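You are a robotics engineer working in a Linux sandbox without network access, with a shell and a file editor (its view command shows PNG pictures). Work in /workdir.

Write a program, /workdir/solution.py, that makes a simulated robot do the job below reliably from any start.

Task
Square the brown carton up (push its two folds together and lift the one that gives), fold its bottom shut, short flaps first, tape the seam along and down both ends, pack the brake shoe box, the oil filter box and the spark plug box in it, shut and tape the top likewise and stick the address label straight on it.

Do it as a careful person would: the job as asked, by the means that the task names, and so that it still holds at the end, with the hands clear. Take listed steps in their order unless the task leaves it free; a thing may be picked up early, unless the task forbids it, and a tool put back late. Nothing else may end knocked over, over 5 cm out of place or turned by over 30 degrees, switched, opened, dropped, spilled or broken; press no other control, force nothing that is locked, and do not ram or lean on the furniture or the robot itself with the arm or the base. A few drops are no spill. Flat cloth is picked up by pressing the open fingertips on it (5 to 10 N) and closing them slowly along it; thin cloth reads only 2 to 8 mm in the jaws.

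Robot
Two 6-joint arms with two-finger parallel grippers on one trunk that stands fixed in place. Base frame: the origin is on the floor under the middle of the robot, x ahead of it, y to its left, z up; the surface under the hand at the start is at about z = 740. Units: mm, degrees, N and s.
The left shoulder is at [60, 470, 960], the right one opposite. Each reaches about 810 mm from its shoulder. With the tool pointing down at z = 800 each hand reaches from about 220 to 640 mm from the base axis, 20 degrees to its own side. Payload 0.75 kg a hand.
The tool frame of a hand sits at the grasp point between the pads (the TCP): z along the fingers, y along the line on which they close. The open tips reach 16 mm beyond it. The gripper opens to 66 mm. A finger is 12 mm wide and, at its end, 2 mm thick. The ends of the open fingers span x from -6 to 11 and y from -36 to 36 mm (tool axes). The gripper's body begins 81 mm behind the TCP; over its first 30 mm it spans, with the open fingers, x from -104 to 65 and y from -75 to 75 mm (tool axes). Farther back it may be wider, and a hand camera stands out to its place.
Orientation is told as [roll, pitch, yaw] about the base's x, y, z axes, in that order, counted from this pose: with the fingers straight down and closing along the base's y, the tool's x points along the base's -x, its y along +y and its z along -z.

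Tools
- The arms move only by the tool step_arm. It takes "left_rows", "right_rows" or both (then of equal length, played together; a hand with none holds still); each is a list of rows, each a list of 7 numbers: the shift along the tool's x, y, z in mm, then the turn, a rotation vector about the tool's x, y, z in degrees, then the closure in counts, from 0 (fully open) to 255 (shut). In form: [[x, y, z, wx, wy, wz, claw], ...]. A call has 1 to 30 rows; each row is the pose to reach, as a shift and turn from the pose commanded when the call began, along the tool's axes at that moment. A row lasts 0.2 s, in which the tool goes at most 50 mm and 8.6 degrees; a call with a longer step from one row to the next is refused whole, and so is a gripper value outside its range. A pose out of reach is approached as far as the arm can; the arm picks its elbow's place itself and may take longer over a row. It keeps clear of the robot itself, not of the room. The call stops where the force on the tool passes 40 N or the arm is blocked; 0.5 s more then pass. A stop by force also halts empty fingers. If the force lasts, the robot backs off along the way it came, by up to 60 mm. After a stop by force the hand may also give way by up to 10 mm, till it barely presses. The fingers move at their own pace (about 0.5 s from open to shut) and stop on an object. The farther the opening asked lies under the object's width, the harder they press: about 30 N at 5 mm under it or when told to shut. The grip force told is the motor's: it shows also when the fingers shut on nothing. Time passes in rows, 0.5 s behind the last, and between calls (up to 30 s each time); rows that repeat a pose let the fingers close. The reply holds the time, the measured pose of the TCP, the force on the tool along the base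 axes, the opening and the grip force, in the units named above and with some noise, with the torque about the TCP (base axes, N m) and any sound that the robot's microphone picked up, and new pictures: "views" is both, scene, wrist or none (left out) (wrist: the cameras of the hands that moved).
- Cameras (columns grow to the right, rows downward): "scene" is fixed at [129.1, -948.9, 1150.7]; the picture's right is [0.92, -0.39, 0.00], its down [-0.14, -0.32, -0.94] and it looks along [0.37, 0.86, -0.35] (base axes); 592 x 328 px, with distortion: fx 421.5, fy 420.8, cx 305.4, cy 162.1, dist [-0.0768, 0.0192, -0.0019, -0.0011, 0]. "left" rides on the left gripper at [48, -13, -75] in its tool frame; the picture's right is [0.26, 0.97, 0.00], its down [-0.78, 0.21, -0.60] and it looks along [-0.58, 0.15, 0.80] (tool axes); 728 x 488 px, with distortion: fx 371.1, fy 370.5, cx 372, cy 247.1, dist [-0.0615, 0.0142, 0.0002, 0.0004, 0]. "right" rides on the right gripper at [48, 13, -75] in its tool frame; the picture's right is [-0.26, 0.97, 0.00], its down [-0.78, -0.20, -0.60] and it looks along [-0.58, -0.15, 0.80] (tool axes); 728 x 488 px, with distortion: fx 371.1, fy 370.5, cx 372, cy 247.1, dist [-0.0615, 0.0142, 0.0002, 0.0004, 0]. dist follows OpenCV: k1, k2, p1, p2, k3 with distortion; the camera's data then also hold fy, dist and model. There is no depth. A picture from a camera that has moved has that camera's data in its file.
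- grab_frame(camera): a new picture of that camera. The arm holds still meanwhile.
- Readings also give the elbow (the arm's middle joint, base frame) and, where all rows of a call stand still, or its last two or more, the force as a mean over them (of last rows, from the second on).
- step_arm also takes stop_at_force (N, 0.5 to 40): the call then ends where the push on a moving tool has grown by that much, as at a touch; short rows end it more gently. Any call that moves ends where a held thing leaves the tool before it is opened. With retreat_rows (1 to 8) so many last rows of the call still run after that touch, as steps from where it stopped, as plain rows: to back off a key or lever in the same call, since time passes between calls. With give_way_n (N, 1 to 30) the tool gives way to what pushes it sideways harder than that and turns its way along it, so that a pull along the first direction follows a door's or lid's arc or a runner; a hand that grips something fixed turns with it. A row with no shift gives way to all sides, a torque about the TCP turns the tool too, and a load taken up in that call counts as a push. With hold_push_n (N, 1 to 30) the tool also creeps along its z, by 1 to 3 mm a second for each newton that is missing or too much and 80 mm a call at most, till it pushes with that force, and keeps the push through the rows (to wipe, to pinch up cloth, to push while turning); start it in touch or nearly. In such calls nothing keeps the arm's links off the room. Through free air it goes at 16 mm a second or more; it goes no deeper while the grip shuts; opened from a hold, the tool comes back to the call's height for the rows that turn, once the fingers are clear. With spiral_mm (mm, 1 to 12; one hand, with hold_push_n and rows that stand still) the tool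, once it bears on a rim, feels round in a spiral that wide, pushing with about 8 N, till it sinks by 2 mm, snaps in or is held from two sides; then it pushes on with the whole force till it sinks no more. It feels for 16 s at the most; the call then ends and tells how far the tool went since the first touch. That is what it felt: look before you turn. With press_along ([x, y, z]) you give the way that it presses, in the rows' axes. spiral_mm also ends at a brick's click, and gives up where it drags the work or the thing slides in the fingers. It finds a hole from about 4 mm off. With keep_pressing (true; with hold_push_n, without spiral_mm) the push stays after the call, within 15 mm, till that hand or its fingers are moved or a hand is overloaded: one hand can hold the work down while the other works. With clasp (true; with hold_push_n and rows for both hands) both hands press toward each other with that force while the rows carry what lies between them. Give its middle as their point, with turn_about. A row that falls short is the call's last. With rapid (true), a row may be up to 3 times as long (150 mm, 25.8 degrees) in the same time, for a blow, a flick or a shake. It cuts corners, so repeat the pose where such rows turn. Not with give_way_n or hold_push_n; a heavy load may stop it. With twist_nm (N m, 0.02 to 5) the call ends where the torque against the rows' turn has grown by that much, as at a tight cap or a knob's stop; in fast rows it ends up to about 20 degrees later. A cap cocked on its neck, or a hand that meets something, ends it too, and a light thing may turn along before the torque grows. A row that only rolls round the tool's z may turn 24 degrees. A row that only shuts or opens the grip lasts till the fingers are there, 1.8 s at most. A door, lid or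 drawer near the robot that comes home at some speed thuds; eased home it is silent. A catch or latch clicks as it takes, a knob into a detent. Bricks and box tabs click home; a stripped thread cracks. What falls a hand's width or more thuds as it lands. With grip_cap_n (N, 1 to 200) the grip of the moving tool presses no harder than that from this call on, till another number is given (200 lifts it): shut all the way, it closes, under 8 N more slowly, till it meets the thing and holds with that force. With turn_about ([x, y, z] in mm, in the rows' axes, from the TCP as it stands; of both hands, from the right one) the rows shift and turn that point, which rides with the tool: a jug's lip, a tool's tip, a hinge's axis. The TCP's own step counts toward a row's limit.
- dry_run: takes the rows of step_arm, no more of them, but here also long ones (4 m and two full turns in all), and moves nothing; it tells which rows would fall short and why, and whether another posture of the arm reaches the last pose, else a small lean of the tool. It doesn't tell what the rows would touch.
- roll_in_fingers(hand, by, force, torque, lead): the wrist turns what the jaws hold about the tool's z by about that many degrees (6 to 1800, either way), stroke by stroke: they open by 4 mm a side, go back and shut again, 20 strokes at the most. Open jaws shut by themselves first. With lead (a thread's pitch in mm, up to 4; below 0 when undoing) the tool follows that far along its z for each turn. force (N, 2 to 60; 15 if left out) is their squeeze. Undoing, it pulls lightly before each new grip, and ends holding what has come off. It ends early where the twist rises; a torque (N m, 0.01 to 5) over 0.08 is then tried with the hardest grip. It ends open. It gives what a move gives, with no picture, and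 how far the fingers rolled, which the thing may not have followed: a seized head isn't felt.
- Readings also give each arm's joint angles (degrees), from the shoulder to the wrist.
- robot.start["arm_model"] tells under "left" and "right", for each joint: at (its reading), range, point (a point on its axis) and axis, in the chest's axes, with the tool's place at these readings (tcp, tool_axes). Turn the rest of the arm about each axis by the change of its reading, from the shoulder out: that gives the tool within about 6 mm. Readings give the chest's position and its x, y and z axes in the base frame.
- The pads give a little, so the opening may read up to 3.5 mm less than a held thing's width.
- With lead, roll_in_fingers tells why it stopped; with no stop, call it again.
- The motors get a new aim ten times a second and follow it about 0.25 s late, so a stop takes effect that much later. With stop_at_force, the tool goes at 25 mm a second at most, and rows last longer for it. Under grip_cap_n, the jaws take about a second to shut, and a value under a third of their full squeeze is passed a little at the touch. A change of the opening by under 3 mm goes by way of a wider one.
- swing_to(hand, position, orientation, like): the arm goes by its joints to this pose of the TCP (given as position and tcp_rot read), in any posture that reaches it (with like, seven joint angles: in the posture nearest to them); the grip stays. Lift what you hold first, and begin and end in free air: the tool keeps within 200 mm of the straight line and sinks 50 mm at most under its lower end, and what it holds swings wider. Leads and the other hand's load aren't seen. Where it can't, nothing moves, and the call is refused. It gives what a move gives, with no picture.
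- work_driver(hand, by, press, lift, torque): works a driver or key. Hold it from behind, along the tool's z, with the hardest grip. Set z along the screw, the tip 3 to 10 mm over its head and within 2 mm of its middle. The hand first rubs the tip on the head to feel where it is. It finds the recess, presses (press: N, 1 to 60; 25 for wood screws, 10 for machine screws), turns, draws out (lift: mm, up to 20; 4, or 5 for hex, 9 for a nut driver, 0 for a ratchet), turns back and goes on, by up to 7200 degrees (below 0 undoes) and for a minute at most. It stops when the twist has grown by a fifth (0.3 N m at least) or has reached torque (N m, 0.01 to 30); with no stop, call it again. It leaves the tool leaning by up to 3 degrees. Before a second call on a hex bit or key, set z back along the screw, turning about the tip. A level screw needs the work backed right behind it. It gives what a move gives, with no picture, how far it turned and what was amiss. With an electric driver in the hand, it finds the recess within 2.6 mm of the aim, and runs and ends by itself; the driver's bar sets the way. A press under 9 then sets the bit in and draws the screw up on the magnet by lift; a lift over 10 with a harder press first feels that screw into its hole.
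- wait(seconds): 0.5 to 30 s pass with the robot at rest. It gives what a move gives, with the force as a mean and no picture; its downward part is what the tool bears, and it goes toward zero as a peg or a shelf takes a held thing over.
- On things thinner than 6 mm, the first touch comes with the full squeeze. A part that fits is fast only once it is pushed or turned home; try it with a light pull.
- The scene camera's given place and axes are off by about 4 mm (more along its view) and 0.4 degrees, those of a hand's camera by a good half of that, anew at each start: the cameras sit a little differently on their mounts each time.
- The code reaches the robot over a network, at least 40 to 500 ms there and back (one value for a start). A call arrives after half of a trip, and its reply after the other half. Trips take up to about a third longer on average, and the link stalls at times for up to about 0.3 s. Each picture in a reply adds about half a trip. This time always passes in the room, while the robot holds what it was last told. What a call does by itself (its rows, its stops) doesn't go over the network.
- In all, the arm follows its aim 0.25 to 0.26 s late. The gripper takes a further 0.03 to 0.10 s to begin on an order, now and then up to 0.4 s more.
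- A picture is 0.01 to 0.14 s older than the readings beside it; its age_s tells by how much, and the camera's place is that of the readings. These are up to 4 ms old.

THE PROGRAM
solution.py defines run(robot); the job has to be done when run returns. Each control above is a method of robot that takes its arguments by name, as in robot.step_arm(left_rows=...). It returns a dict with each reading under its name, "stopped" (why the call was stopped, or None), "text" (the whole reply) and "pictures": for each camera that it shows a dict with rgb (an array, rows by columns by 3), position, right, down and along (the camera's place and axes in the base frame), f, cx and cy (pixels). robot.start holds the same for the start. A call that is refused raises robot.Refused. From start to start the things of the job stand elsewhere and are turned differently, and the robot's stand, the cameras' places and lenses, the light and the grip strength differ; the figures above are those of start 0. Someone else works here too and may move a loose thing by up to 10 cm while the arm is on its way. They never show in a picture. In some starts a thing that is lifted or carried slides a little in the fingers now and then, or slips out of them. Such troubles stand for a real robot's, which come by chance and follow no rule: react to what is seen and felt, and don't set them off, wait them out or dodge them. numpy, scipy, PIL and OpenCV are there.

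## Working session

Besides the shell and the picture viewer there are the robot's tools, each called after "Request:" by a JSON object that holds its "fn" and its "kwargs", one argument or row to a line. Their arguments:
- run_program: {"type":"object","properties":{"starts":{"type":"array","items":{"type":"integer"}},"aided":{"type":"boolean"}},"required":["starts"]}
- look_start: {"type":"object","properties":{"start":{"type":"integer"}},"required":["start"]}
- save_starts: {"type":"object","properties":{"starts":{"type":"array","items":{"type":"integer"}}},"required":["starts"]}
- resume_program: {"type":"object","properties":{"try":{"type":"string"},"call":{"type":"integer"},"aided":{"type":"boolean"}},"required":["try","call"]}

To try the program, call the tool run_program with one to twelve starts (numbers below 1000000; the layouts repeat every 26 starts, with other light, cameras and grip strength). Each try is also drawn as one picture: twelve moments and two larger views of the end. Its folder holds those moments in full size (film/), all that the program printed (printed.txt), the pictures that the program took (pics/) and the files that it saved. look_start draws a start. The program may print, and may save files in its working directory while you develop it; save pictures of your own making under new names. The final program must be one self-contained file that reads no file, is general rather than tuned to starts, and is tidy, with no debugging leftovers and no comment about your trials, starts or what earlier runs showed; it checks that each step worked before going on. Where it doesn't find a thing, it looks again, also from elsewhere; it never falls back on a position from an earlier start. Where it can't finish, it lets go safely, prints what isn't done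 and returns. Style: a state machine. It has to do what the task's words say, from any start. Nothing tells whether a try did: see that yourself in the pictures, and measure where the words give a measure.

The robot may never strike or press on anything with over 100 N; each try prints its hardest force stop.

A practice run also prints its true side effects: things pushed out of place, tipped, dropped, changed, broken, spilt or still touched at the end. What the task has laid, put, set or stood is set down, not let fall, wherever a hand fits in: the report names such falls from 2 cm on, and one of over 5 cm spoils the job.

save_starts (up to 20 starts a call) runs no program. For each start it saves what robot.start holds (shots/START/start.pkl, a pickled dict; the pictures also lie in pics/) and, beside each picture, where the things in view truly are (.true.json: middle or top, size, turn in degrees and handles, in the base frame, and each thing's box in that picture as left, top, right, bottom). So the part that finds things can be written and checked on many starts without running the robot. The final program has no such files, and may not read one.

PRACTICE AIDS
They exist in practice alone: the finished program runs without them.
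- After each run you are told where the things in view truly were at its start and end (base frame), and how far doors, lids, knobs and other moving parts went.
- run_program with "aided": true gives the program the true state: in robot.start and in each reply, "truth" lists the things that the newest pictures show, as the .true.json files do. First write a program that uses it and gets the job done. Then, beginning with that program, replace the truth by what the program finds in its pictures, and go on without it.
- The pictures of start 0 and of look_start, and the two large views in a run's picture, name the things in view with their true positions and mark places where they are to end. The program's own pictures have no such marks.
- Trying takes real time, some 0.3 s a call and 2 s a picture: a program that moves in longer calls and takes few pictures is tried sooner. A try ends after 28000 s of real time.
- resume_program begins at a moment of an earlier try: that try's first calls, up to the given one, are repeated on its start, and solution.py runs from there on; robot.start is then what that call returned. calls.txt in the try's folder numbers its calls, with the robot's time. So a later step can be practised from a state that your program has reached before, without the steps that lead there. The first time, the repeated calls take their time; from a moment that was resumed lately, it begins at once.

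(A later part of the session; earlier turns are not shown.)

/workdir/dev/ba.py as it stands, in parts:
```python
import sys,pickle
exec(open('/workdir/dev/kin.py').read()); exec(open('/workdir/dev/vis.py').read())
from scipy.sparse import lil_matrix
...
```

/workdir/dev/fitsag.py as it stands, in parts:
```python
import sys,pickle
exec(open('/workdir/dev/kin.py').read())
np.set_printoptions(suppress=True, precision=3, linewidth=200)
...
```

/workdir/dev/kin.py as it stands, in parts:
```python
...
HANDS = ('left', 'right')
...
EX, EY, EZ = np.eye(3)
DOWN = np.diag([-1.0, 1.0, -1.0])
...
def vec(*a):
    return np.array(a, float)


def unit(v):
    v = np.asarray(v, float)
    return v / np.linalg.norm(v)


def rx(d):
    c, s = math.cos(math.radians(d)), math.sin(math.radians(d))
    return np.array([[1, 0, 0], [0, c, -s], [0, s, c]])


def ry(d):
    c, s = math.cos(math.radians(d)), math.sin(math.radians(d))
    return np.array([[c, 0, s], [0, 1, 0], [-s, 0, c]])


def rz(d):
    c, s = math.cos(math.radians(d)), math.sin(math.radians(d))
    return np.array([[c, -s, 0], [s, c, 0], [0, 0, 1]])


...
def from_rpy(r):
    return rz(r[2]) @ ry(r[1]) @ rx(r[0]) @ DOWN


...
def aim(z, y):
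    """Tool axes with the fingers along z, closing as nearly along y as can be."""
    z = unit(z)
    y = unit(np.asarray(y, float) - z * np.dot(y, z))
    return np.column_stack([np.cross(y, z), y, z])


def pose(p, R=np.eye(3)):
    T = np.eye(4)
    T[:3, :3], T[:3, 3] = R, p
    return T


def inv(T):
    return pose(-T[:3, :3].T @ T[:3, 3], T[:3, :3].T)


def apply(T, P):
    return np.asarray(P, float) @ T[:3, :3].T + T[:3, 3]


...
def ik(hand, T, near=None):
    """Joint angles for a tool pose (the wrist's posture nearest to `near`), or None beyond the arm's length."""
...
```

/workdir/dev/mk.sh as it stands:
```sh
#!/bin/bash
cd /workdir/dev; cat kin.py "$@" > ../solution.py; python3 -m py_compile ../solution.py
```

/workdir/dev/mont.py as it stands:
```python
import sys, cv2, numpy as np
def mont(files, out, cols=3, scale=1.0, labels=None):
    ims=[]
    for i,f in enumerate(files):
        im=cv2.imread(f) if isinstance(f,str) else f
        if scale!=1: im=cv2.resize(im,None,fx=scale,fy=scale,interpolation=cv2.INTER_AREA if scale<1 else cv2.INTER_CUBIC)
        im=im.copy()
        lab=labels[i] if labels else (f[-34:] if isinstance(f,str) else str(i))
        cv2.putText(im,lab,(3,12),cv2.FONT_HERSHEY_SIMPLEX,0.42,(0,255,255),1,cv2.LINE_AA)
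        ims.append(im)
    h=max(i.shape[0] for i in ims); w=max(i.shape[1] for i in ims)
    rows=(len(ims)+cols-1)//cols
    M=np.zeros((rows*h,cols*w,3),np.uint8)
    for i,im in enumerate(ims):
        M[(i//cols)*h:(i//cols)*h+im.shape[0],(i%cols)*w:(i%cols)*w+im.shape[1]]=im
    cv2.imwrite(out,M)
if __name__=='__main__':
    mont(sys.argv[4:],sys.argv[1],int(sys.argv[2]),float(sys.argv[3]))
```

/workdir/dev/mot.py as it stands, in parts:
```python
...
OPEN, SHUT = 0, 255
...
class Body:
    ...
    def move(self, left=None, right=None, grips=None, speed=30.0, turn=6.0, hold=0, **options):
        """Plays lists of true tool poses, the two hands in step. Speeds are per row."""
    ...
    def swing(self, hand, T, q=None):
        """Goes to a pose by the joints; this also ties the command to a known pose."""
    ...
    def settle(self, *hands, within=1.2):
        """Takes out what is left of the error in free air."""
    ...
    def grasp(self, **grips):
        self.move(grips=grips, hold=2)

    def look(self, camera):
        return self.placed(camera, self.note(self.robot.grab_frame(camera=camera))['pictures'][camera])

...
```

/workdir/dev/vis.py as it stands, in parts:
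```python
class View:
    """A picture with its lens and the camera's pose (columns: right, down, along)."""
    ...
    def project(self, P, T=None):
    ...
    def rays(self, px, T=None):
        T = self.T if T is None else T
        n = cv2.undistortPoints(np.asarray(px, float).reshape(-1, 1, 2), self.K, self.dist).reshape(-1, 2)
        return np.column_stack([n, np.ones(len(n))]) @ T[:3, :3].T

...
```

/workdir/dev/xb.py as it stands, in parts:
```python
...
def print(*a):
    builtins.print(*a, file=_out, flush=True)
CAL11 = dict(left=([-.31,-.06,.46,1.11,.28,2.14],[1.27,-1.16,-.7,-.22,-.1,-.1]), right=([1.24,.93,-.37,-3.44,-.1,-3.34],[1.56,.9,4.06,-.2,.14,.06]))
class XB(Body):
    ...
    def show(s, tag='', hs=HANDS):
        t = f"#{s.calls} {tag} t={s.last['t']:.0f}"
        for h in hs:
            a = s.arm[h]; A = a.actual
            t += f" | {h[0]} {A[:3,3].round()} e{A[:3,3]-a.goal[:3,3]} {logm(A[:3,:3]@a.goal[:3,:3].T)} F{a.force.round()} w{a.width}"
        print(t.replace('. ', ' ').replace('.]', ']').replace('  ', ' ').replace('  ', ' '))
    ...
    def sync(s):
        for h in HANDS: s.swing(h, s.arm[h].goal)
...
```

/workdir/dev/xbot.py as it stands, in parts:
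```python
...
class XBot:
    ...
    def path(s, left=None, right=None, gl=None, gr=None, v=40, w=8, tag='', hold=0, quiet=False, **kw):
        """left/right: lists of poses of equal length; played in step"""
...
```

View /workdir/view/a.png

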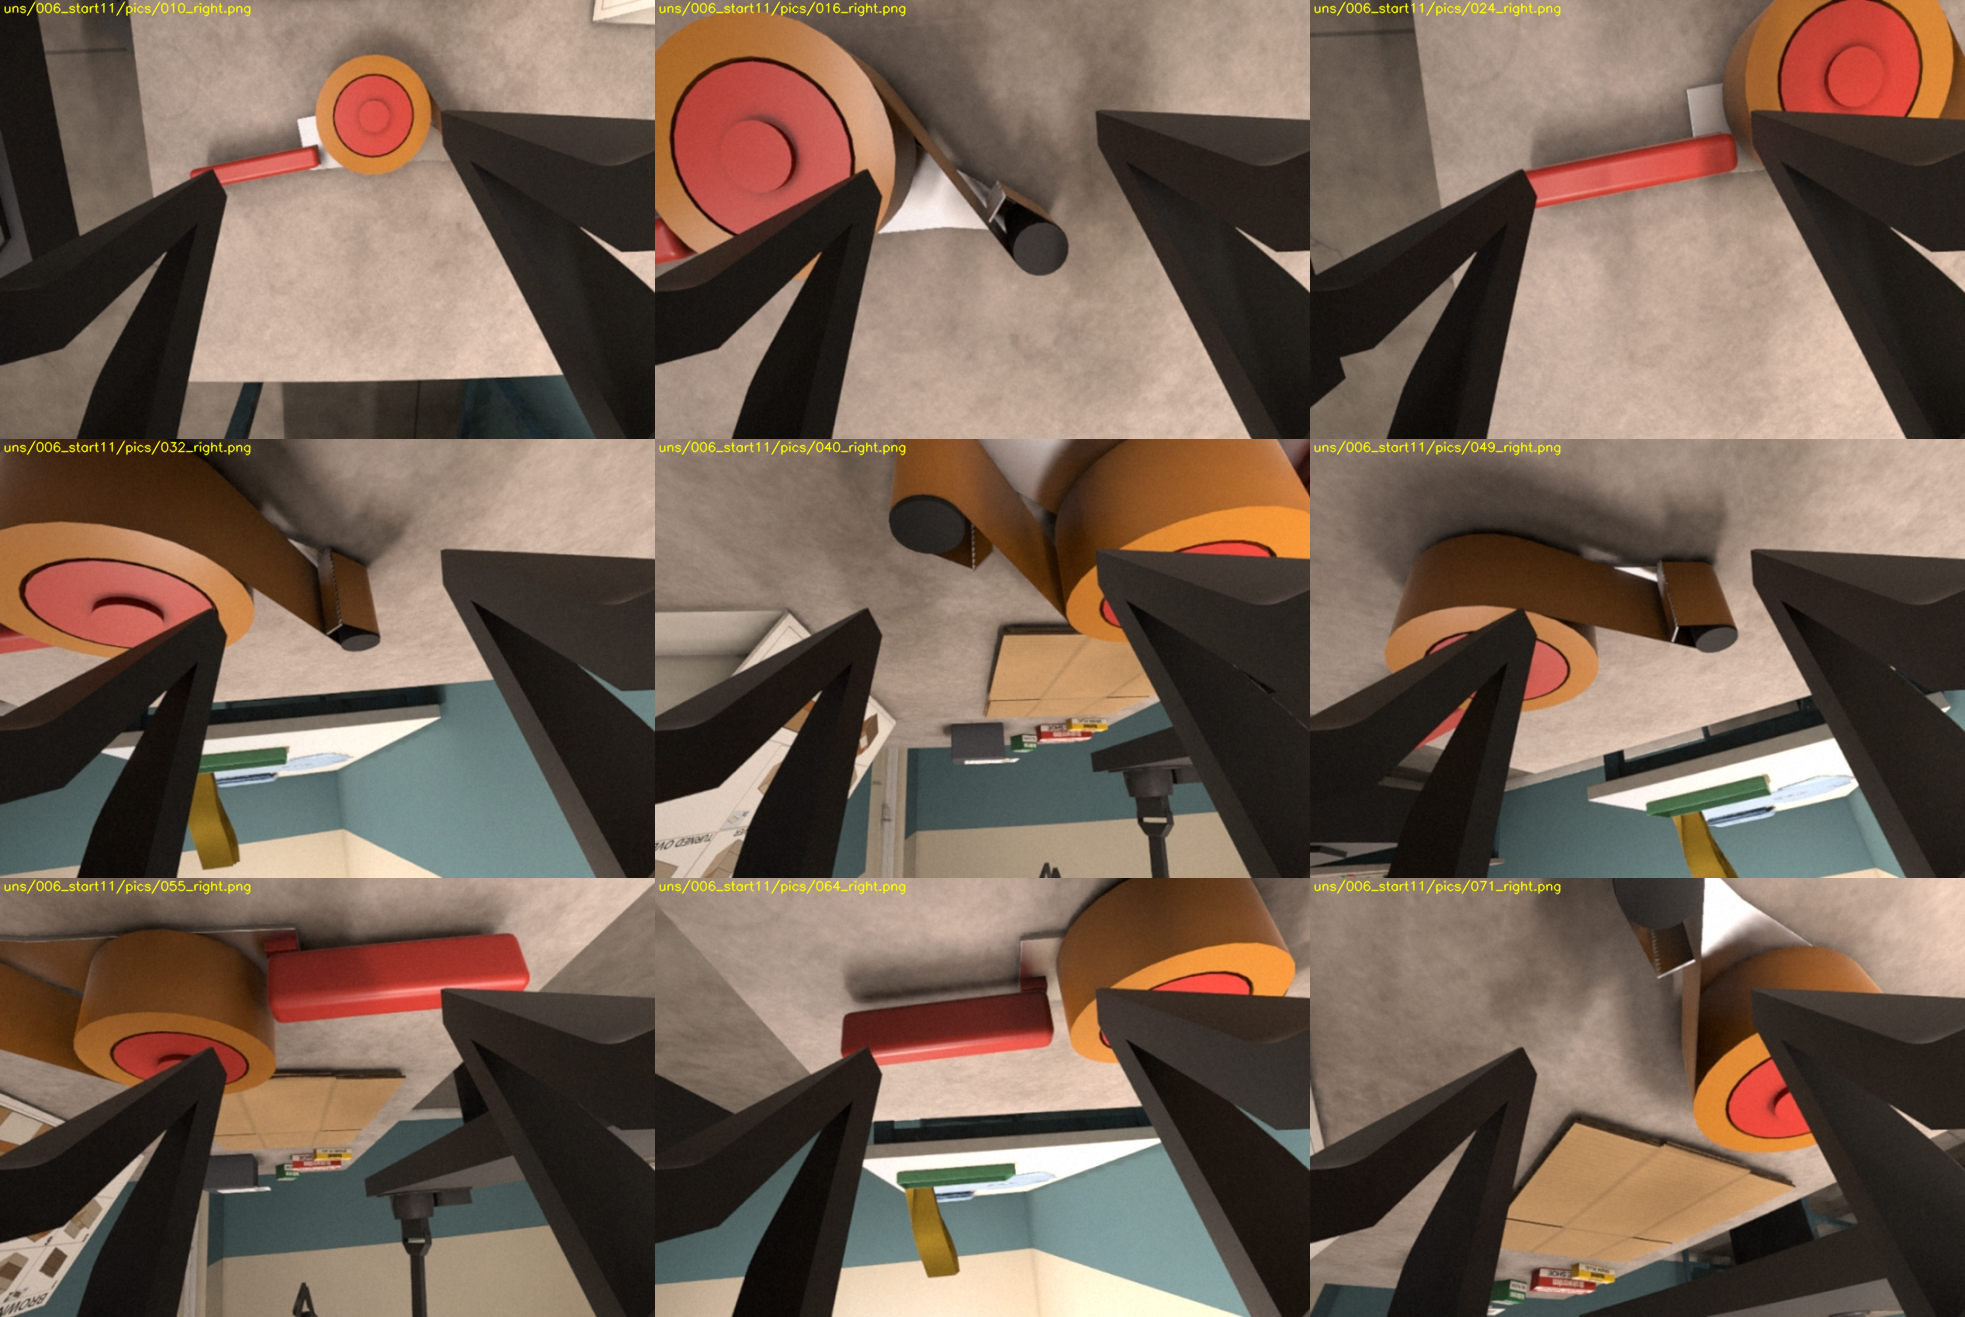

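```bash
cd /workdir; cat > dev/tools.py <<'E'
import sys,pickle,glob,os
exec(open('/workdir/dev/kin.py').read()); exec(open('/workdir/dev/vis.py').read())
sys.path.insert(0,'/workdir/dev')
from mont import mont
np.set_printoptions(suppress=True, precision=1, linewidth=200)
def lastrun(): return sorted(glob.glob('/workdir/runs/*'))[-1]
def views(run=None):
    out=[]
    for d in pickle.load(open((run or lastrun())+'/views.pkl','rb')):
        v=View.__new__(View); v.__dict__.update(d); out.append(v)
    return out
def ortho(v,F,xr,yr,z,s=4,step=10):
    gx,gy=np.meshgrid(np.arange(xr[0],xr[1],1/s),np.arange(yr[1],yr[0],-1/s))
    uv=v.project(apply(F,np.stack([gx,gy,np.full_like(gx,z)],-1))).astype(np.float32)
    im=cv2.remap(v.rgb[...,::-1],uv[...,0],uv[...,1],cv2.INTER_CUBIC); im=(255*(im/255.)**0.7).astype(np.uint8); o=im.copy()
    for x in range(math.ceil(xr[0]/step)*step,xr[1],step):
        u=int((x-xr[0])*s); cv2.line(o,(u,0),(u,im.shape[0]),(255,255,0),1)
        if x%(2*step)==0: cv2.putText(im,str(x),(u+1,im.shape[0]-4),0,0.4,(0,0,255),1)
    for y in range(math.ceil(yr[0]/step)*step,yr[1],step):
        u=int((yr[1]-y)*s); cv2.line(o,(0,u),(im.shape[1],u),(255,255,0),1)
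        if y%(2*step)==0: cv2.putText(im,str(y),(2,u-1),0,0.4,(0,0,255),1)
    return cv2.addWeighted(im,0.75,o,0.25,0)
def tri(obs):
    A=np.zeros((3,3));b=np.zeros(3)
    for v,px in obs:
        d=unit(v.rays([px])[0]); M=np.eye(3)-np.outer(d,d); A+=M; b+=M@v.T[:3,3]
    p=np.linalg.solve(A,b); return p,[round(float(np.linalg.norm(v.project(p)-px)),1) for v,px in obs]
E
python3 - <<'E'
exec(open('dev/tools.py').read())
V=views(); G=pose([464,-426,740],rz(10))
mont([ortho(V[0],G,(-170,170),(-70,70),54,2.6),ortho(V[1],G,(60,170),(-70,30),54,4.4),ortho(V[2],G,(-170,20),(-70,30),44,4.5),ortho(V[1],G,(60,170),(-70,30),2,4.4),
 ortho(V[6],G@pose([0,-37,0],rx(90)),(-170,30),(-10,70),0,4.4), ortho(V[3],G@pose([0,-7,0],rx(90)),(60,170),(-10,70),0,5)],'view/a.png',2)
E
```

```text
(no output)
```

View /workdir/view/a.png

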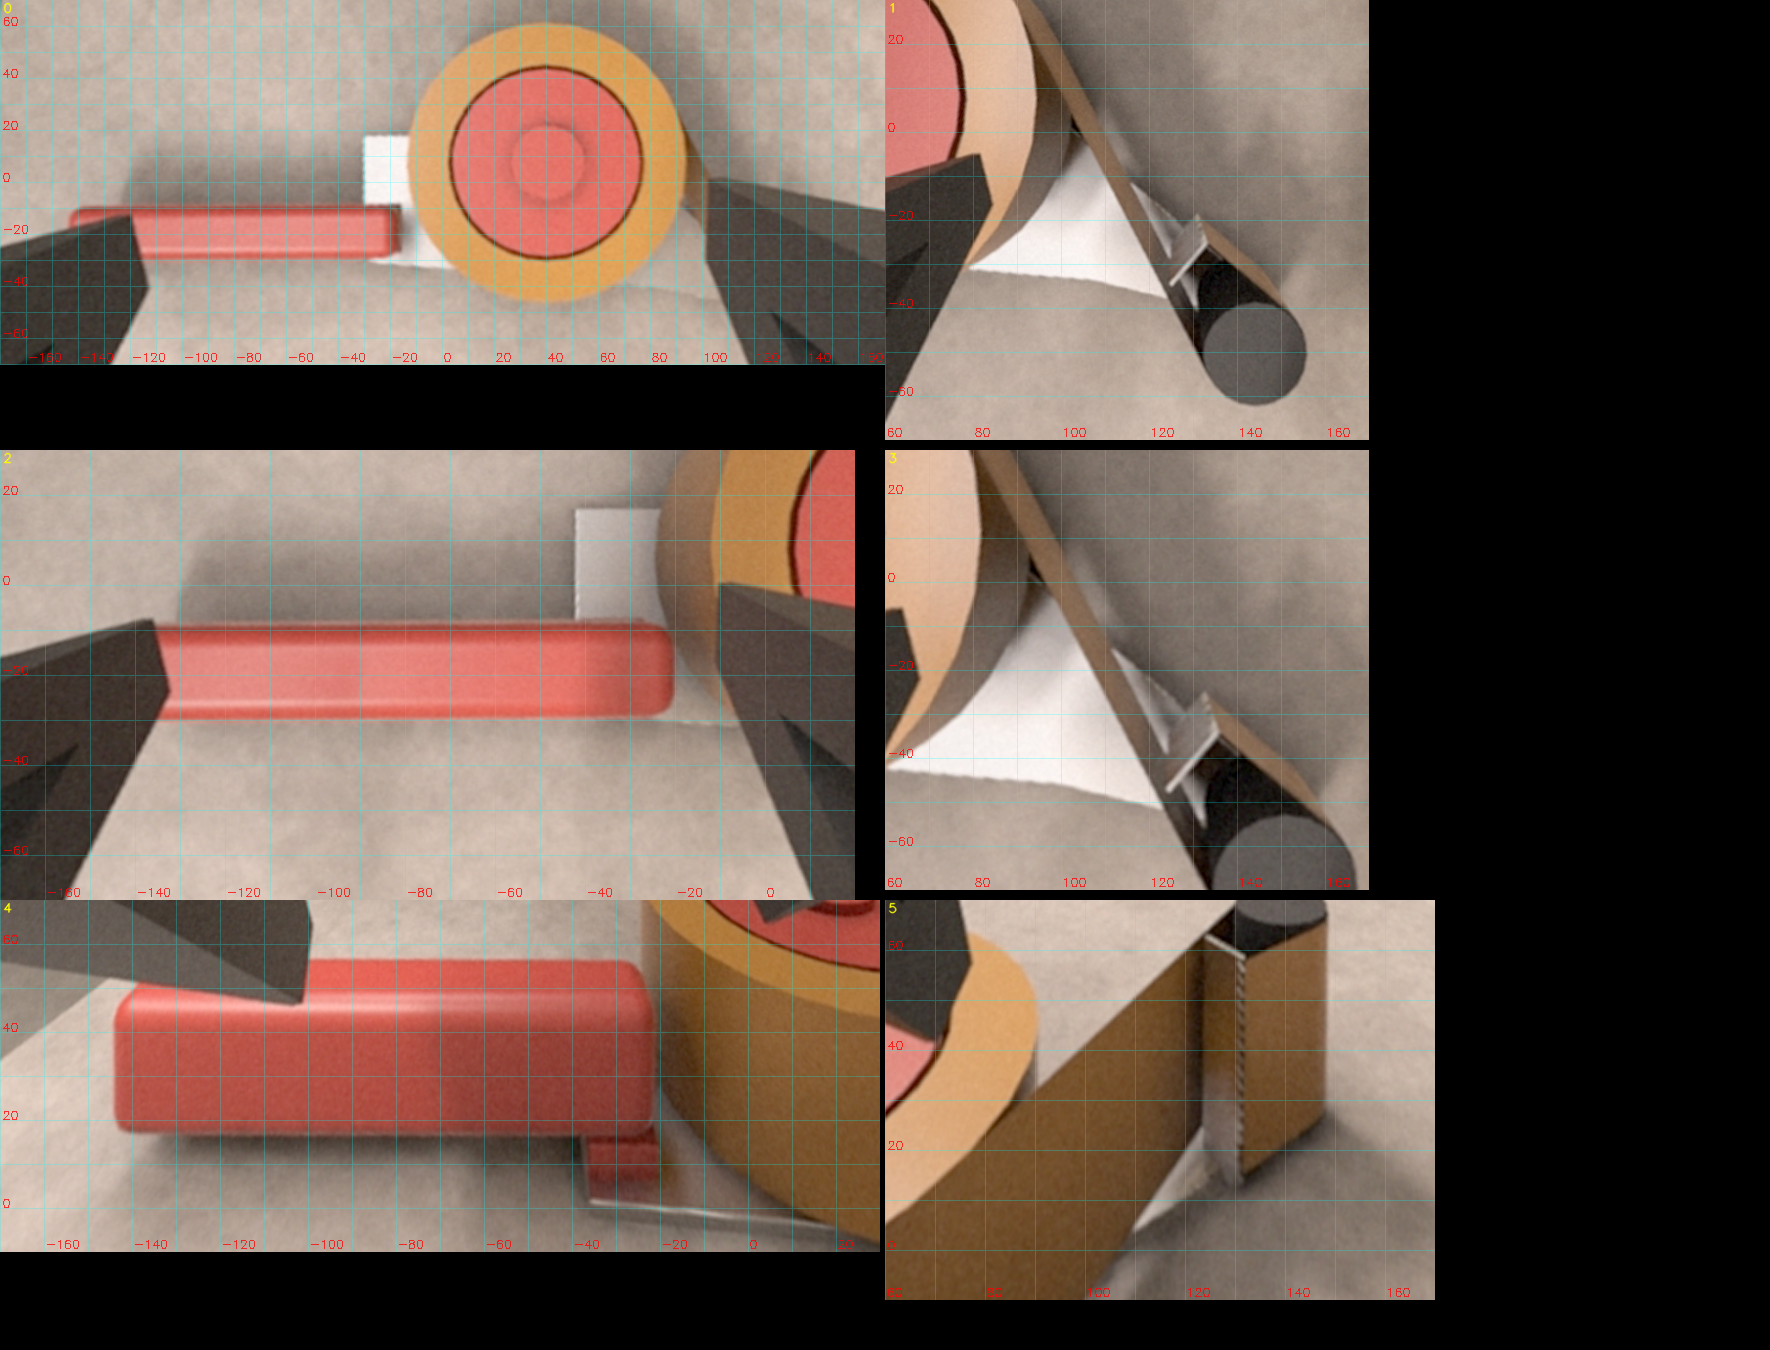

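```bash
cd /workdir
cat > dev/e_gun2.py <<'E'
ROLLER = vec(142, -50, 29)
def gunpose(at, axis, phi, n=EZ):
    """roller centre at `at`, gun z = axis, surface normal n (outward); phi = angle of -n in the gun's frame"""
    x = -unit(n); z = unit(axis)
    return pose(at, np.column_stack([x, np.cross(z, x), z]) @ rz(-phi)) @ pose(-ROLLER)
def exp(b):
    b.sync()
    G = pose([464,-426,740], rz(10)); 
    hold = pose([-42,-19.5,24], DOWN)
    T = G @ hold
    b.move(right=pose([0,0,110]) @ T, left=pose([380,150,900], from_rpy([0,0,-45])), grips=dict(right=60))
    b.move(right=T, speed=15); b.settle('right'); b.show('at')
    b.grasp(right=SHUT); b.show('shut'); print(b.last['right_grasp_force'])
    b.look('right')
    b.move(right=pose([0,0,100]) @ T, speed=10); b.show('lift'); print(b.robot.wait(seconds=1)['text'])
    b.look('right'); b.look()
    b.right.load = (0.3, apply(inv(hold), [20, 0, 29]))
    b.move(right=pose([0,0,250]) @ T)
    ax = rz(15) @ -EX
    T1 = gunpose([490,-230,830], ax, -15) @ hold
    print(ik('right', T1), b.right.q)
    b.swing('right', T1, ik('right', T1, vec(30,0,100,0,-30,90))); b.settle('right'); b.show('up')
    b.look('right'); b.look()
    b.move(left=pose([375,60,775], aim([0.3,-0.6,-1],[1,0.3,0])))
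    b.move(left=pose([375,60,758], aim([0.3,-0.6,-1],[1,0.3,0])), speed=5); b.show('left down'); b.look('left')
    for z in (770, 765, 762, 759):
        b.move(right=gunpose([490,-230,z], ax, -15) @ hold, speed=10); b.show(f'z{z}', ['right'])
    b.look('left'); b.look()
    d = rz(15) @ EY
    for s in (30, 60, 100):
        b.move(right=gunpose(vec(490,-230,759) + s*d, ax, -15) @ hold, speed=6); b.show(f's{s}', ['right'])
        b.look('left'); b.look()
E
dev/mk.sh vis.py mot.py xb.py e_gun2.py
cat > dev/o.sh <<'E'
#!/bin/bash
# print the last run's log, and montage of its pictures: o.sh [cols scale first last]
cd /workdir; R=$(ls -d runs/* | tail -1); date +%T; echo $R; grep -v '^ *$' $R/out.txt | cut -c1-260
python3 - "$@" <<'P'
exec(open('/workdir/dev/tools.py').read())
a=sys.argv[1:]; V=views()
if len(a)>2: V=[V[int(i)] for i in a[2:] if int(i)<len(V)]
ims=[cv2.resize(v.rgb[...,::-1],(728,int(728*v.h/v.w)),interpolation=cv2.INTER_CUBIC) for v in V]
if V: mont(ims,'/workdir/view/a.png',int(a[0]) if a else 3,float(a[1]) if a else 0.8,[f'#{v.call} {v.camera}' for v in V])
P
E
chmod +x dev/o.sh
```

```text
(no output)
```

Request:
{"fn": "run_program", "kwargs": {
  "starts": [11],
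  "aided": true
}}

```text
start 11: the program ran to its end; ended at 20 s after 15 calls; force stops 0; side effects: pk gun is still touched; picture: runs/007_start11/film.png
truly, at the start (base frame, mm): brown carton middle [440.0, -25.0, 742.0], turned -90.0 degrees; brake shoe box middle [375.0, 225.0, 757.0], turned 0.0 degrees; brown carton inside top [395.0, -25.0, 818.0], turned -90.0 degrees; oil filter box middle [446.0, 360.0, 760.0], turned 148.0 degrees; spark plug box middle [341.0, 160.0, 752.0], turned 167.0 degrees; address label middle [545.0, 220.0, 815.0], turned -90.0 degrees; brown carton front bottom flap middle [351.0, -25.0, 742.0], turned to 0.0 degrees (shut 90.0, open 0.0); brown carton back bottom flap middle [351.0, -175.0, 751.0], turned to 0.0 degrees (shut 90.0, open 0.0); brown carton left bottom flap middle [355.0, 10.0, 748.0], turned to 0.0 degrees (shut 90.0, open 0.0); brown carton back wall middle [440.0, -175.0, 751.0], turned to 178.0 degrees (shut 90.0, open 0.0); brown carton left wall middle [440.0, 10.0, 748.0], turned to 2.0 degrees (shut 90.0, open 0.0); label feeder middle [571.0, 220.0, 777.0], turned -90.0 degrees; brown carton front top flap middle [529.0, -25.0, 742.0], turned to 0.0 degrees (shut 90.0, open 0.0); brown carton left top flap middle [525.0, 10.0, 748.0], turned to 0.0 degrees (shut 90.0, open 0.0); brown carton back top flap middle [529.0, -175.0, 751.0], turned to 0.0 degrees (shut 90.0, open 0.0); red tape gun middle [464.0, -426.0, 769.0], turned 10.0 degrees
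truly, at the end (base frame, mm): brown carton middle [440.0, -25.0, 742.0], turned -90.0 degrees; brake shoe box middle [375.0, 225.0, 757.0], turned 0.0 degrees; brown carton inside top [395.0, -25.0, 818.0], turned -90.0 degrees; oil filter box middle [446.0, 360.0, 760.0], turned 148.0 degrees; spark plug box middle [341.0, 160.0, 752.0], turned 167.0 degrees; address label middle [545.0, 220.0, 815.0], turned -90.0 degrees; red tape gun middle [455.0, -431.0, 976.0], turned 8.0 degrees; brown carton left bottom flap middle [355.0, 10.0, 748.0], turned to 0.0 degrees (shut 90.0, open 0.0); brown carton left wall middle [440.0, 10.0, 748.0], turned to 2.0 degrees (shut 90.0, open 0.0); brown carton front bottom flap middle [351.0, -25.0, 742.0], turned to 0.0 degrees (shut 90.0, open 0.0); label feeder middle [571.0, 220.0, 777.0], turned -90.0 degrees; brown carton left top flap middle [525.0, 10.0, 748.0], turned to 0.0 degrees (shut 90.0, open 0.0); brown carton front top flap middle [529.0, -25.0, 742.0], turned to 0.0 degrees (shut 90.0, open 0.0); brown carton back bottom flap middle [351.0, -175.0, 751.0], turned to 0.0 degrees (shut 90.0, open 0.0); brown carton right wall middle [440.0, -210.0, 744.0], turned to 2.0 degrees (shut 90.0, open 0.0); brown carton back wall middle [440.0, -175.0, 751.0], turned to 178.0 degrees (shut 90.0, open 0.0)
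truly, parts that move: brown carton front bottom flap turns from 90 (shut) to 0 (open) degrees: 0 at the start, 0 to 0 on the way, 0 at the end; brown carton back bottom flap turns from 90 (shut) to 0 (open) degrees: 0 at the start, 0 to 0 on the way, 0 at the end; brown carton left bottom flap turns from 90 (shut) to 0 (open) degrees: 0 at the start, 0 to 0 on the way, 0 at the end; brown carton back wall turns from 90 (shut) to 0 (open) degrees: 178 at the start, 178 to 178 on the way, 178 at the end; brown carton left wall turns from 90 (shut) to 0 (open) degrees: 2 at the start, 2 to 2 on the way, 2 at the end; brown carton front top flap turns from 90 (shut) to 0 (open) degrees: 0 at the start, 0 to 0 on the way, 0 at the end; brown carton left top flap turns from 90 (shut) to 0 (open) degrees: 0 at the start, 0 to 0 on the way, 0 at the end; brown carton back top flap turns from 90 (shut) to 0 (open) degrees: 0 at the start, 0 to 0 on the way, 0 at the end
```

```bash
cd /workdir; dev/o.sh 4 0.65 | grep -v -E '^(left_|chest|right_elbow|right_joint)'
```

```text
05:25:36
runs/007_start11
#7 at t=11 | l [380 151 899] e[-0.2 0.8 -0.8] [-0.1 -0 0.1] F[-4 4 0] w66.0 | r [ 424 -452 763] e[-1.7 0.2 -1.2] [-0.1 0.4 0.4] F[ 0 -0 -4] w50.0
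#8 shut t=12 | l [380 151 899] e[-0.1 0.6 -1 ] [-0.1 -0 0 ] F[-4 4 1] w66.0 | r [ 425 -453 764] e[-0.9 -0.3 -0.4] [-0.3 0.3 0.2] F[-3 -1 1] w21.8
33.1
     backB=0 backT=0 backW=178 frontB=0 frontT=0 leftB=0 leftT=0 leftW=2 brown car [440.0, -25.0, 742.0] y-90 t0 red tape  [464.0, -427.0, 769.0] y10 t0
#10 lift t=16 | l [380 150 899] e[-0 0.2 -0.9] [-0.1 -0 0 ] F[-4 3 0] w66.0 | r [ 422 -454 857] e[-4.4 -2 -6.7] [-0.7 1.2 -0.3] F[ 0 -2 -9] w21.8
t: 17.3
right_position: [417.0, -452.6, 860.7]
right_tcp_rot: [2.1, 1.2, 3.1]
right_force: [-0.3, -1.5, -8.9]
right_mean force: [0.2, -0.84, -9.15]
right_wrist_torque: [-0.07, 0.13, 0.03]
right_gripper_width: 21.8
right_grasp_force: 32.5
     backB=0 backW=178 frontB=0 frontT=0 leftB=0 leftT=0 leftW=2 rightW=2 brown car [440.0, -25.0, 742.0] y-90 t0 red tape  [459.0, -429.0, 836.0] y9 t29
     backB=0 backW=178 frontB=0 frontT=0 leftB=0 leftT=0 leftW=2 rightW=2 brown car [440.0, -25.0, 742.0] y-90 t0 red tape  [459.0, -429.0, 836.0] y9 t30
[  41.1   11.4  127.6 -147.    53.9  -35.9] [ 2.7  1.9 96.6  0.  81.5 -7.3]
Traceback (most recent call last):
  File "solution.py", line 340, in swing
    reply = self.note(self.robot.swing_to(
                      ~~~~~~~~~~~~~~~~~~~^
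Refused: it found no way there; nothing moved
During handling of the above exception, another exception occurred:
Traceback (most recent call last):
  File "solution.py", line 427, in run
    try: exp(b)
         ~~~^^^
  File "solution.py", line 451, in exp
    b.swing('right', T1, ik('right', T1, vec(30,0,100,0,-30,90))); b.settle('right'); b.show('up')
    ~~~~~~~^^^^^^^^^^^^^^^^^^^^^^^^^^^^^^^^^^^^^^^^^^^^^^^^^^^^^^
  File "solution.py", line 344, in swing
    raise Trouble(f'the {hand} arm cannot swing: {why}')
<run_path>.Trouble: the right arm cannot swing: it found no way there; nothing moved
```

View /workdir/view/a.png

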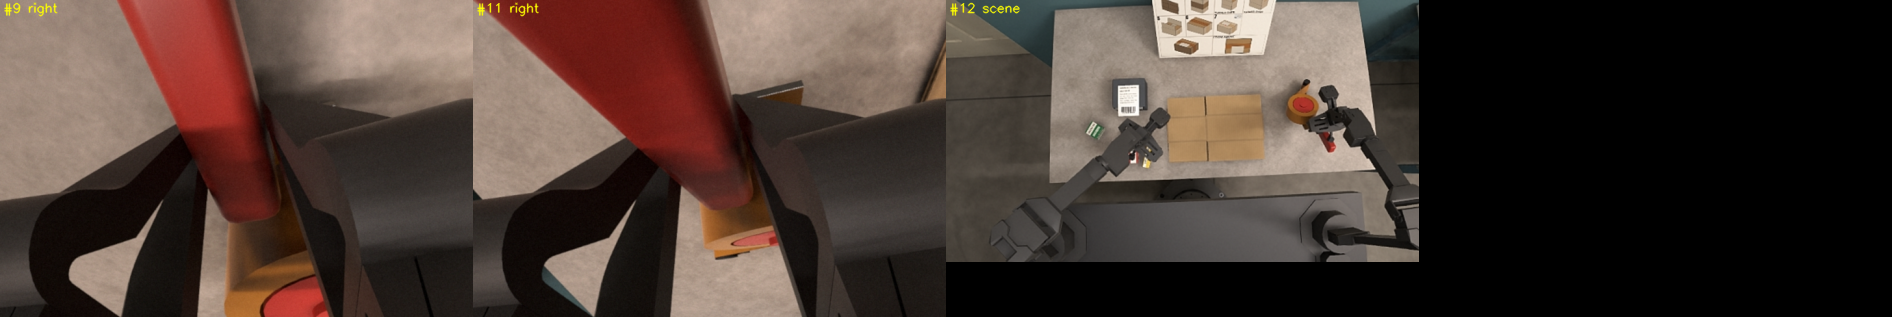

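```bash
cd /workdir
cat > dev/e_sq.py <<'E'
def tip(p, z, y, off=(0,0,14)):
    R = aim(z, y); return pose(vec(*p) - R @ vec(*off), R)
def exp(b):
    b.sync()
    C = pose([440,-25,740], rz(-90))   # X to the right fold, Y to top, Z up
    def L(tilt, x=-112, z=1):
        return C @ tip([x, 0, z], ry(-tilt) @ -EZ, EY * sl, (-6*sl*0, 0, 14))
    def Rr(th, squeeze, tilt, dz=0):
        f = vec(110, 0, 3) + ry(-th) @ vec(150 - squeeze, 0, -3)
        return C @ tip(f + vec(0,0,dz), ry(tilt) @ -EZ, EY * sr)
    sl, sr = -1, 1
    print(ik('left', L(10), b.left.q), ik('right', Rr(0, 0, 40), b.right.q))
    up = pose([0,0,90])
    b.move(left=up @ L(10, -125), right=up @ Rr(0, -25, 40))
    b.move(left=L(10, -125, 4), right=Rr(0, -25, 40, 5), speed=15); b.settle(*HANDS); b.show('down')
    b.look('left'); b.look('right')
    b.move(left=L(10, -117, 3), right=Rr(0, 2, 40, 4), speed=4); b.show('in')
    b.look('left'); b.look('right')
    for th in (6, 12, 20, 30, 45, 60, 75, 90):
        t0 = getattr(b, 'th', 0); b.th = th
        ths = np.linspace(t0, th, 5)[1:]
        b.move(left=[L(max(10, t - 35), -117, 3) for t in ths], right=[Rr(t, 6, 40 + t * .4, 4 * max(0, 1 - t / 10)) for t in ths], speed=6); b.show(f'th{th}')
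        b.look()
    b.look('left'); b.look('right')
    b.move(right=pose([0,-90,0]) @ b.right.goal, speed=8); b.look(); b.robot.wait(seconds=10); b.look()
E
dev/mk.sh vis.py mot.py xb.py e_sq.py
```

```text
(no output)
```

Request:
{"fn": "run_program", "kwargs": {
  "starts": [11],
  "aided": true
}}

```text
start 11: the program ran to its end; ended at 48 s after 31 calls; force stops 1, the hardest at 41 N; side effects: pk label is still touched; pk shoes is still touched; picture: runs/008_start11/film.png
truly, at the start (base frame, mm): brown carton middle [440.0, -25.0, 742.0], turned -90.0 degrees; brake shoe box middle [375.0, 225.0, 757.0], turned 0.0 degrees; brown carton inside top [395.0, -25.0, 818.0], turned -90.0 degrees; oil filter box middle [446.0, 360.0, 760.0], turned 148.0 degrees; spark plug box middle [341.0, 160.0, 752.0], turned 167.0 degrees; address label middle [545.0, 220.0, 815.0], turned -90.0 degrees; brown carton front bottom flap middle [351.0, -25.0, 742.0], turned to 0.0 degrees (shut 90.0, open 0.0); brown carton back bottom flap middle [351.0, -175.0, 751.0], turned to 0.0 degrees (shut 90.0, open 0.0); brown carton left bottom flap middle [355.0, 10.0, 748.0], turned to 0.0 degrees (shut 90.0, open 0.0); brown carton back wall middle [440.0, -175.0, 751.0], turned to 178.0 degrees (shut 90.0, open 0.0); brown carton left wall middle [440.0, 10.0, 748.0], turned to 2.0 degrees (shut 90.0, open 0.0); label feeder middle [571.0, 220.0, 777.0], turned -90.0 degrees; brown carton front top flap middle [529.0, -25.0, 742.0], turned to 0.0 degrees (shut 90.0, open 0.0); brown carton left top flap middle [525.0, 10.0, 748.0], turned to 0.0 degrees (shut 90.0, open 0.0); brown carton back top flap middle [529.0, -175.0, 751.0],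 turned to 0.0 degrees (shut 90.0, open 0.0); red tape gun middle [464.0, -426.0, 769.0], turned 10.0 degrees
truly, at the end (base frame, mm): brown carton middle [440.0, -25.0, 742.0], turned -90.0 degrees; brake shoe box middle [416.0, 227.0, 799.0], turned 3.0 degrees; brown carton inside top [395.0, -25.0, 818.0], turned -90.0 degrees; oil filter box middle [446.0, 360.0, 760.0], turned 148.0 degrees; spark plug box middle [341.0, 160.0, 752.0], turned 167.0 degrees; address label middle [545.0, 220.0, 822.0], turned -90.0 degrees; brown carton left wall middle [440.0, 10.0, 748.0], turned to 2.0 degrees (shut 90.0, open 0.0); brown carton left top flap middle [525.0, 10.0, 748.0], turned to 0.0 degrees (shut 90.0, open 0.0); brown carton left bottom flap middle [355.0, 10.0, 748.0], turned to 0.0 degrees (shut 90.0, open 0.0); brown carton front top flap middle [529.0, -25.0, 742.0], turned to 0.0 degrees (shut 90.0, open 0.0); brown carton right wall middle [440.0, -210.0, 744.0], turned to 2.0 degrees (shut 90.0, open 0.0); brown carton back wall middle [440.0, -175.0, 751.0], turned to 178.0 degrees (shut 90.0, open 0.0); brown carton front bottom flap middle [351.0, -25.0, 742.0], turned to 0.0 degrees (shut 90.0, open 0.0); label feeder middle [571.0, 220.0, 777.0], turned -90.0 degrees; brown carton right bottom flap middle [355.0, -210.0, 744.0], turned to -0.0 degrees (shut 90.0, open 0.0); brown carton right top flap middle [525.0, -210.0, 744.0], turned to -0.0 degrees (shut 90.0, open 0.0)
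truly, parts that move: brown carton front bottom flap turns from 90 (shut) to 0 (open) degrees: 0 at the start, 0 to 0 on the way, 0 at the end; brown carton back bottom flap turns from 90 (shut) to 0 (open) degrees: 0 at the start, 0 to 0 on the way, 0 at the end; brown carton left bottom flap turns from 90 (shut) to 0 (open) degrees: 0 at the start, 0 to 0 on the way, 0 at the end; brown carton back wall turns from 90 (shut) to 0 (open) degrees: 178 at the start, 178 to 178 on the way, 178 at the end; brown carton left wall turns from 90 (shut) to 0 (open) degrees: 2 at the start, 2 to 2 on the way, 2 at the end; brown carton front top flap turns from 90 (shut) to 0 (open) degrees: 0 at the start, 0 to 0 on the way, 0 at the end; brown carton left top flap turns from 90 (shut) to 0 (open) degrees: 0 at the start, 0 to 0 on the way, 0 at the end; brown carton back top flap turns from 90 (shut) to 0 (open) degrees: 0 at the start, 0 to 0 on the way, 0 at the end
```

```bash
cd /workdir; dev/o.sh 4 0.62 0 1 2 3 7 9 11 12 13 14
```

```text
05:29:55
runs/008_start11
[ -42.3   48.    75.3   -9.6   50.3 -126.6] [  7.1  37.4 111.9  63.2  45.6  45.1]
STOPPED stopped in row 6 (right hand): the force on the tool passed its limit at 41 N (the readings are from after the stop); the commanded pose is now the measured one
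#4 down t=9 | l [438 102 761] e[0 0 0] [0 0 0] F[-1 1 -0] w66.0 | r [ 447 -319 776] e[0 0 0] [0 0 0] F[-2 0 2] w66.0
     backB=0 backT=0 backW=178 frontB=0 frontT=0 leftB=0 leftT=0 leftW=2 brown car [440.0, -25.0, 742.0] y-90 t0 red tape  [468.0, -426.0, 769.0] y9 t0
     backW=178 frontB=0 frontT=0 leftB=0 leftT=0 leftW=2 rightB=-0 rightT=-0 rightW=2 brown car [440.0, -25.0, 742.0] y-90 t0 red tape  [468.0, -426.0, 769.0] y9 t0
#7 in t=12 | l [446 91 772] e[ 6.4 -3.9 15.1] [-1.1 -1.4 -0.1] F[-8 7 2] w66.0 | r [ 459 -309 776] e[ 18.7 -17.2 21.7] [ 0.4 -2.9 -3 ] F[-13 -10 31] w66.0
     backW=178 frontB=0 frontT=0 leftB=0 leftT=0 leftW=2 rightB=-0 rightT=-0 rightW=2 brown car [440.0, -25.0, 742.0] y-90 t0 red tape  [472.0, -423.0, 769.0] y9 t0
     backW=178 frontB=0 frontT=0 leftB=0 leftT=0 leftW=2 rightB=-0 rightT=-0 rightW=2 brown car [440.0, -25.0, 742.0] y-90 t0 red tape  [472.0, -423.0, 769.0] y9 t0
#10 th6 t=14 | l [447 90 772] e[ 6.5 -4.4 15.2] [-1.1 -1.4 -0.2] F[-8 6 2] w66.0 | r [ 453 -295 782] e[12.8 -7.1 15 ] [ 0.1 -3 -0.8] F[ 8 -0 2] w66.0
     backT=0 backW=178 frontT=0 leftB=0 leftT=0 leftW=2 rightB=-0 rightT=-0 rightW=2 brown car [440.0, -25.0, 742.0] y-90 t0 red tape  [473.0, -410.0, 769.0] y9 t0
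#12 th12 t=16 | l [447 90 772] e[ 6.6 -4.4 15.3] [-1.1 -1.4 -0.2] F[-6 6 2] w66.0 | r [ 447 -290 788] e[ 6.9 -3.4 8.1] [ 0.3 -1.6 -0.3] F[ 7 -0 -3] w66.0
     backT=0 backW=178 frontT=0 leftB=0 leftT=0 leftW=2 rightB=-0 rightT=-0 rightW=2 brown car [440.0, -25.0, 742.0] y-90 t0 red tape  [472.0, -408.0, 769.0] y7 t0
#14 th20 t=18 | l [447 90 772] e[ 6.7 -4.7 15.3] [-1.2 -1.4 -0.2] F[-4 5 2] w66.0 | r [ 445 -282 807] e[ 4.6 -0.3 8 ] [ 0.4 -1.5 0.2] F[ 6 1 -4] w66.0
     backT=0 backW=178 frontT=0 leftB=0 leftT=0 leftW=2 rightB=-0 rightT=-0 rightW=2 brown car [440.0, -25.0, 742.0] y-90 t0 red tape  [472.0, -407.0, 769.0] y7 t0
#16 th30 t=21 | l [447 89 772] e[ 6.7 -5.2 15.4] [-1.2 -1.5 -0.1] F[-5 4 2] w66.0 | r [ 444 -274 829] e[ 3.7 -1.4 7.5] [ 0.4 -1.5 0 ] F[ 6 -0 -4] w66.0
     backW=178 frontB=0 frontT=0 leftB=0 leftT=0 leftW=2 rightB=-0 rightT=-0 rightW=2 brown car [440.0, -25.0, 742.0] y-90 t0 red tape  [472.0, -407.0, 769.0] y7 t0
#18 th45 t=24 | l [447 89 772] e[ 6.7 -5.4 15.4] [-1.2 -1.5 -0.1] F[-4 5 2] w66.0 | r [ 443 -251 859] e[ 3.5 -0.3 8.8] [ 0.5 -1.6 -0 ] F[ 2 -0 -4] w66.0
     backT=0 backW=178 frontB=0 frontT=0 leftB=0 leftT=0 leftW=2 rightB=-0 rightT=-0 rightW=2 brown car [440.0, -25.0, 742.0] y-90 t0
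#20 th60 t=27 | l [446 93 771] e[ 6 -4.9 15.7] [-1.1 -1.5 -0 ] F[ 8 -6 -4] w66.0 | r [ 443 -223 880] e[ 3.5 -0.9 7.9] [ 0.4 -1.4 -0.2] F[-4 -2 4] w66.0
     backT=0 backW=178 frontB=0 frontT=0 leftB=0 leftT=0 leftW=2 rightB=-0 rightT=-0 rightW=2 brown car [440.0, -25.0, 742.0] y-90 t0
#22 th75 t=30 | l [448 95 770] e[ 7.5 -6.4 16.6] [-1.5 -1.5 0 ] F[ 1 -1 7] w66.0 | r [ 442 -189 894] e[ 2.1 -0.5 7.6] [ 0.3 -1.3 0.1] F[-6 -2 2] w66.0
     backB=0 backT=0 backW=178 frontB=0 frontT=0 leftB=0 leftT=0 leftW=2 rightB=-0 rightW=2 brown car [440.0, -25.0, 742.0] y-90 t0
#24 th90 t=32 | l [458 96 787] e[18.1 -7.5 36.3] [-2.7 -4 0.5] F[-6 5 23] w66.0 | r [ 442 -155 896] e[ 2.2 -3 5.7] [ 0.4 -1.3 0 ] F[-6 -2 3] w66.0
     backB=0 backT=0 backW=178 frontB=0 frontT=0 leftB=0 leftT=0 leftW=2 rightW=2 brown car [440.0, -25.0, 742.0] y-90 t0
     backB=0 backT=0 backW=178 frontB=0 frontT=0 leftB=0 leftT=0 leftW=2 rightW=2 brown car [440.0, -25.0, 742.0] y-90 t0
     backB=0 backT=0 backW=178 frontB=0 frontT=0 leftB=0 leftT=0 leftW=2 brown car [440.0, -25.0, 742.0] y-90 t0 red tape  [472.0, -407.0, 769.0] y7 t0
     backB=0 backT=0 backW=178 frontB=0 frontT=0 leftB=0 leftT=0 leftW=2 brown car [440.0, -25.0, 742.0] y-90 t0 red tape  [472.0, -407.0, 769.0] y7 t0
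     backB=0 backT=0 backW=178 frontB=0 frontT=0 leftB=0 leftT=0 leftW=2 brown car [440.0, -25.0, 742.0] y-90 t0 red tape  [472.0, -407.0, 769.0] y7 t0
```

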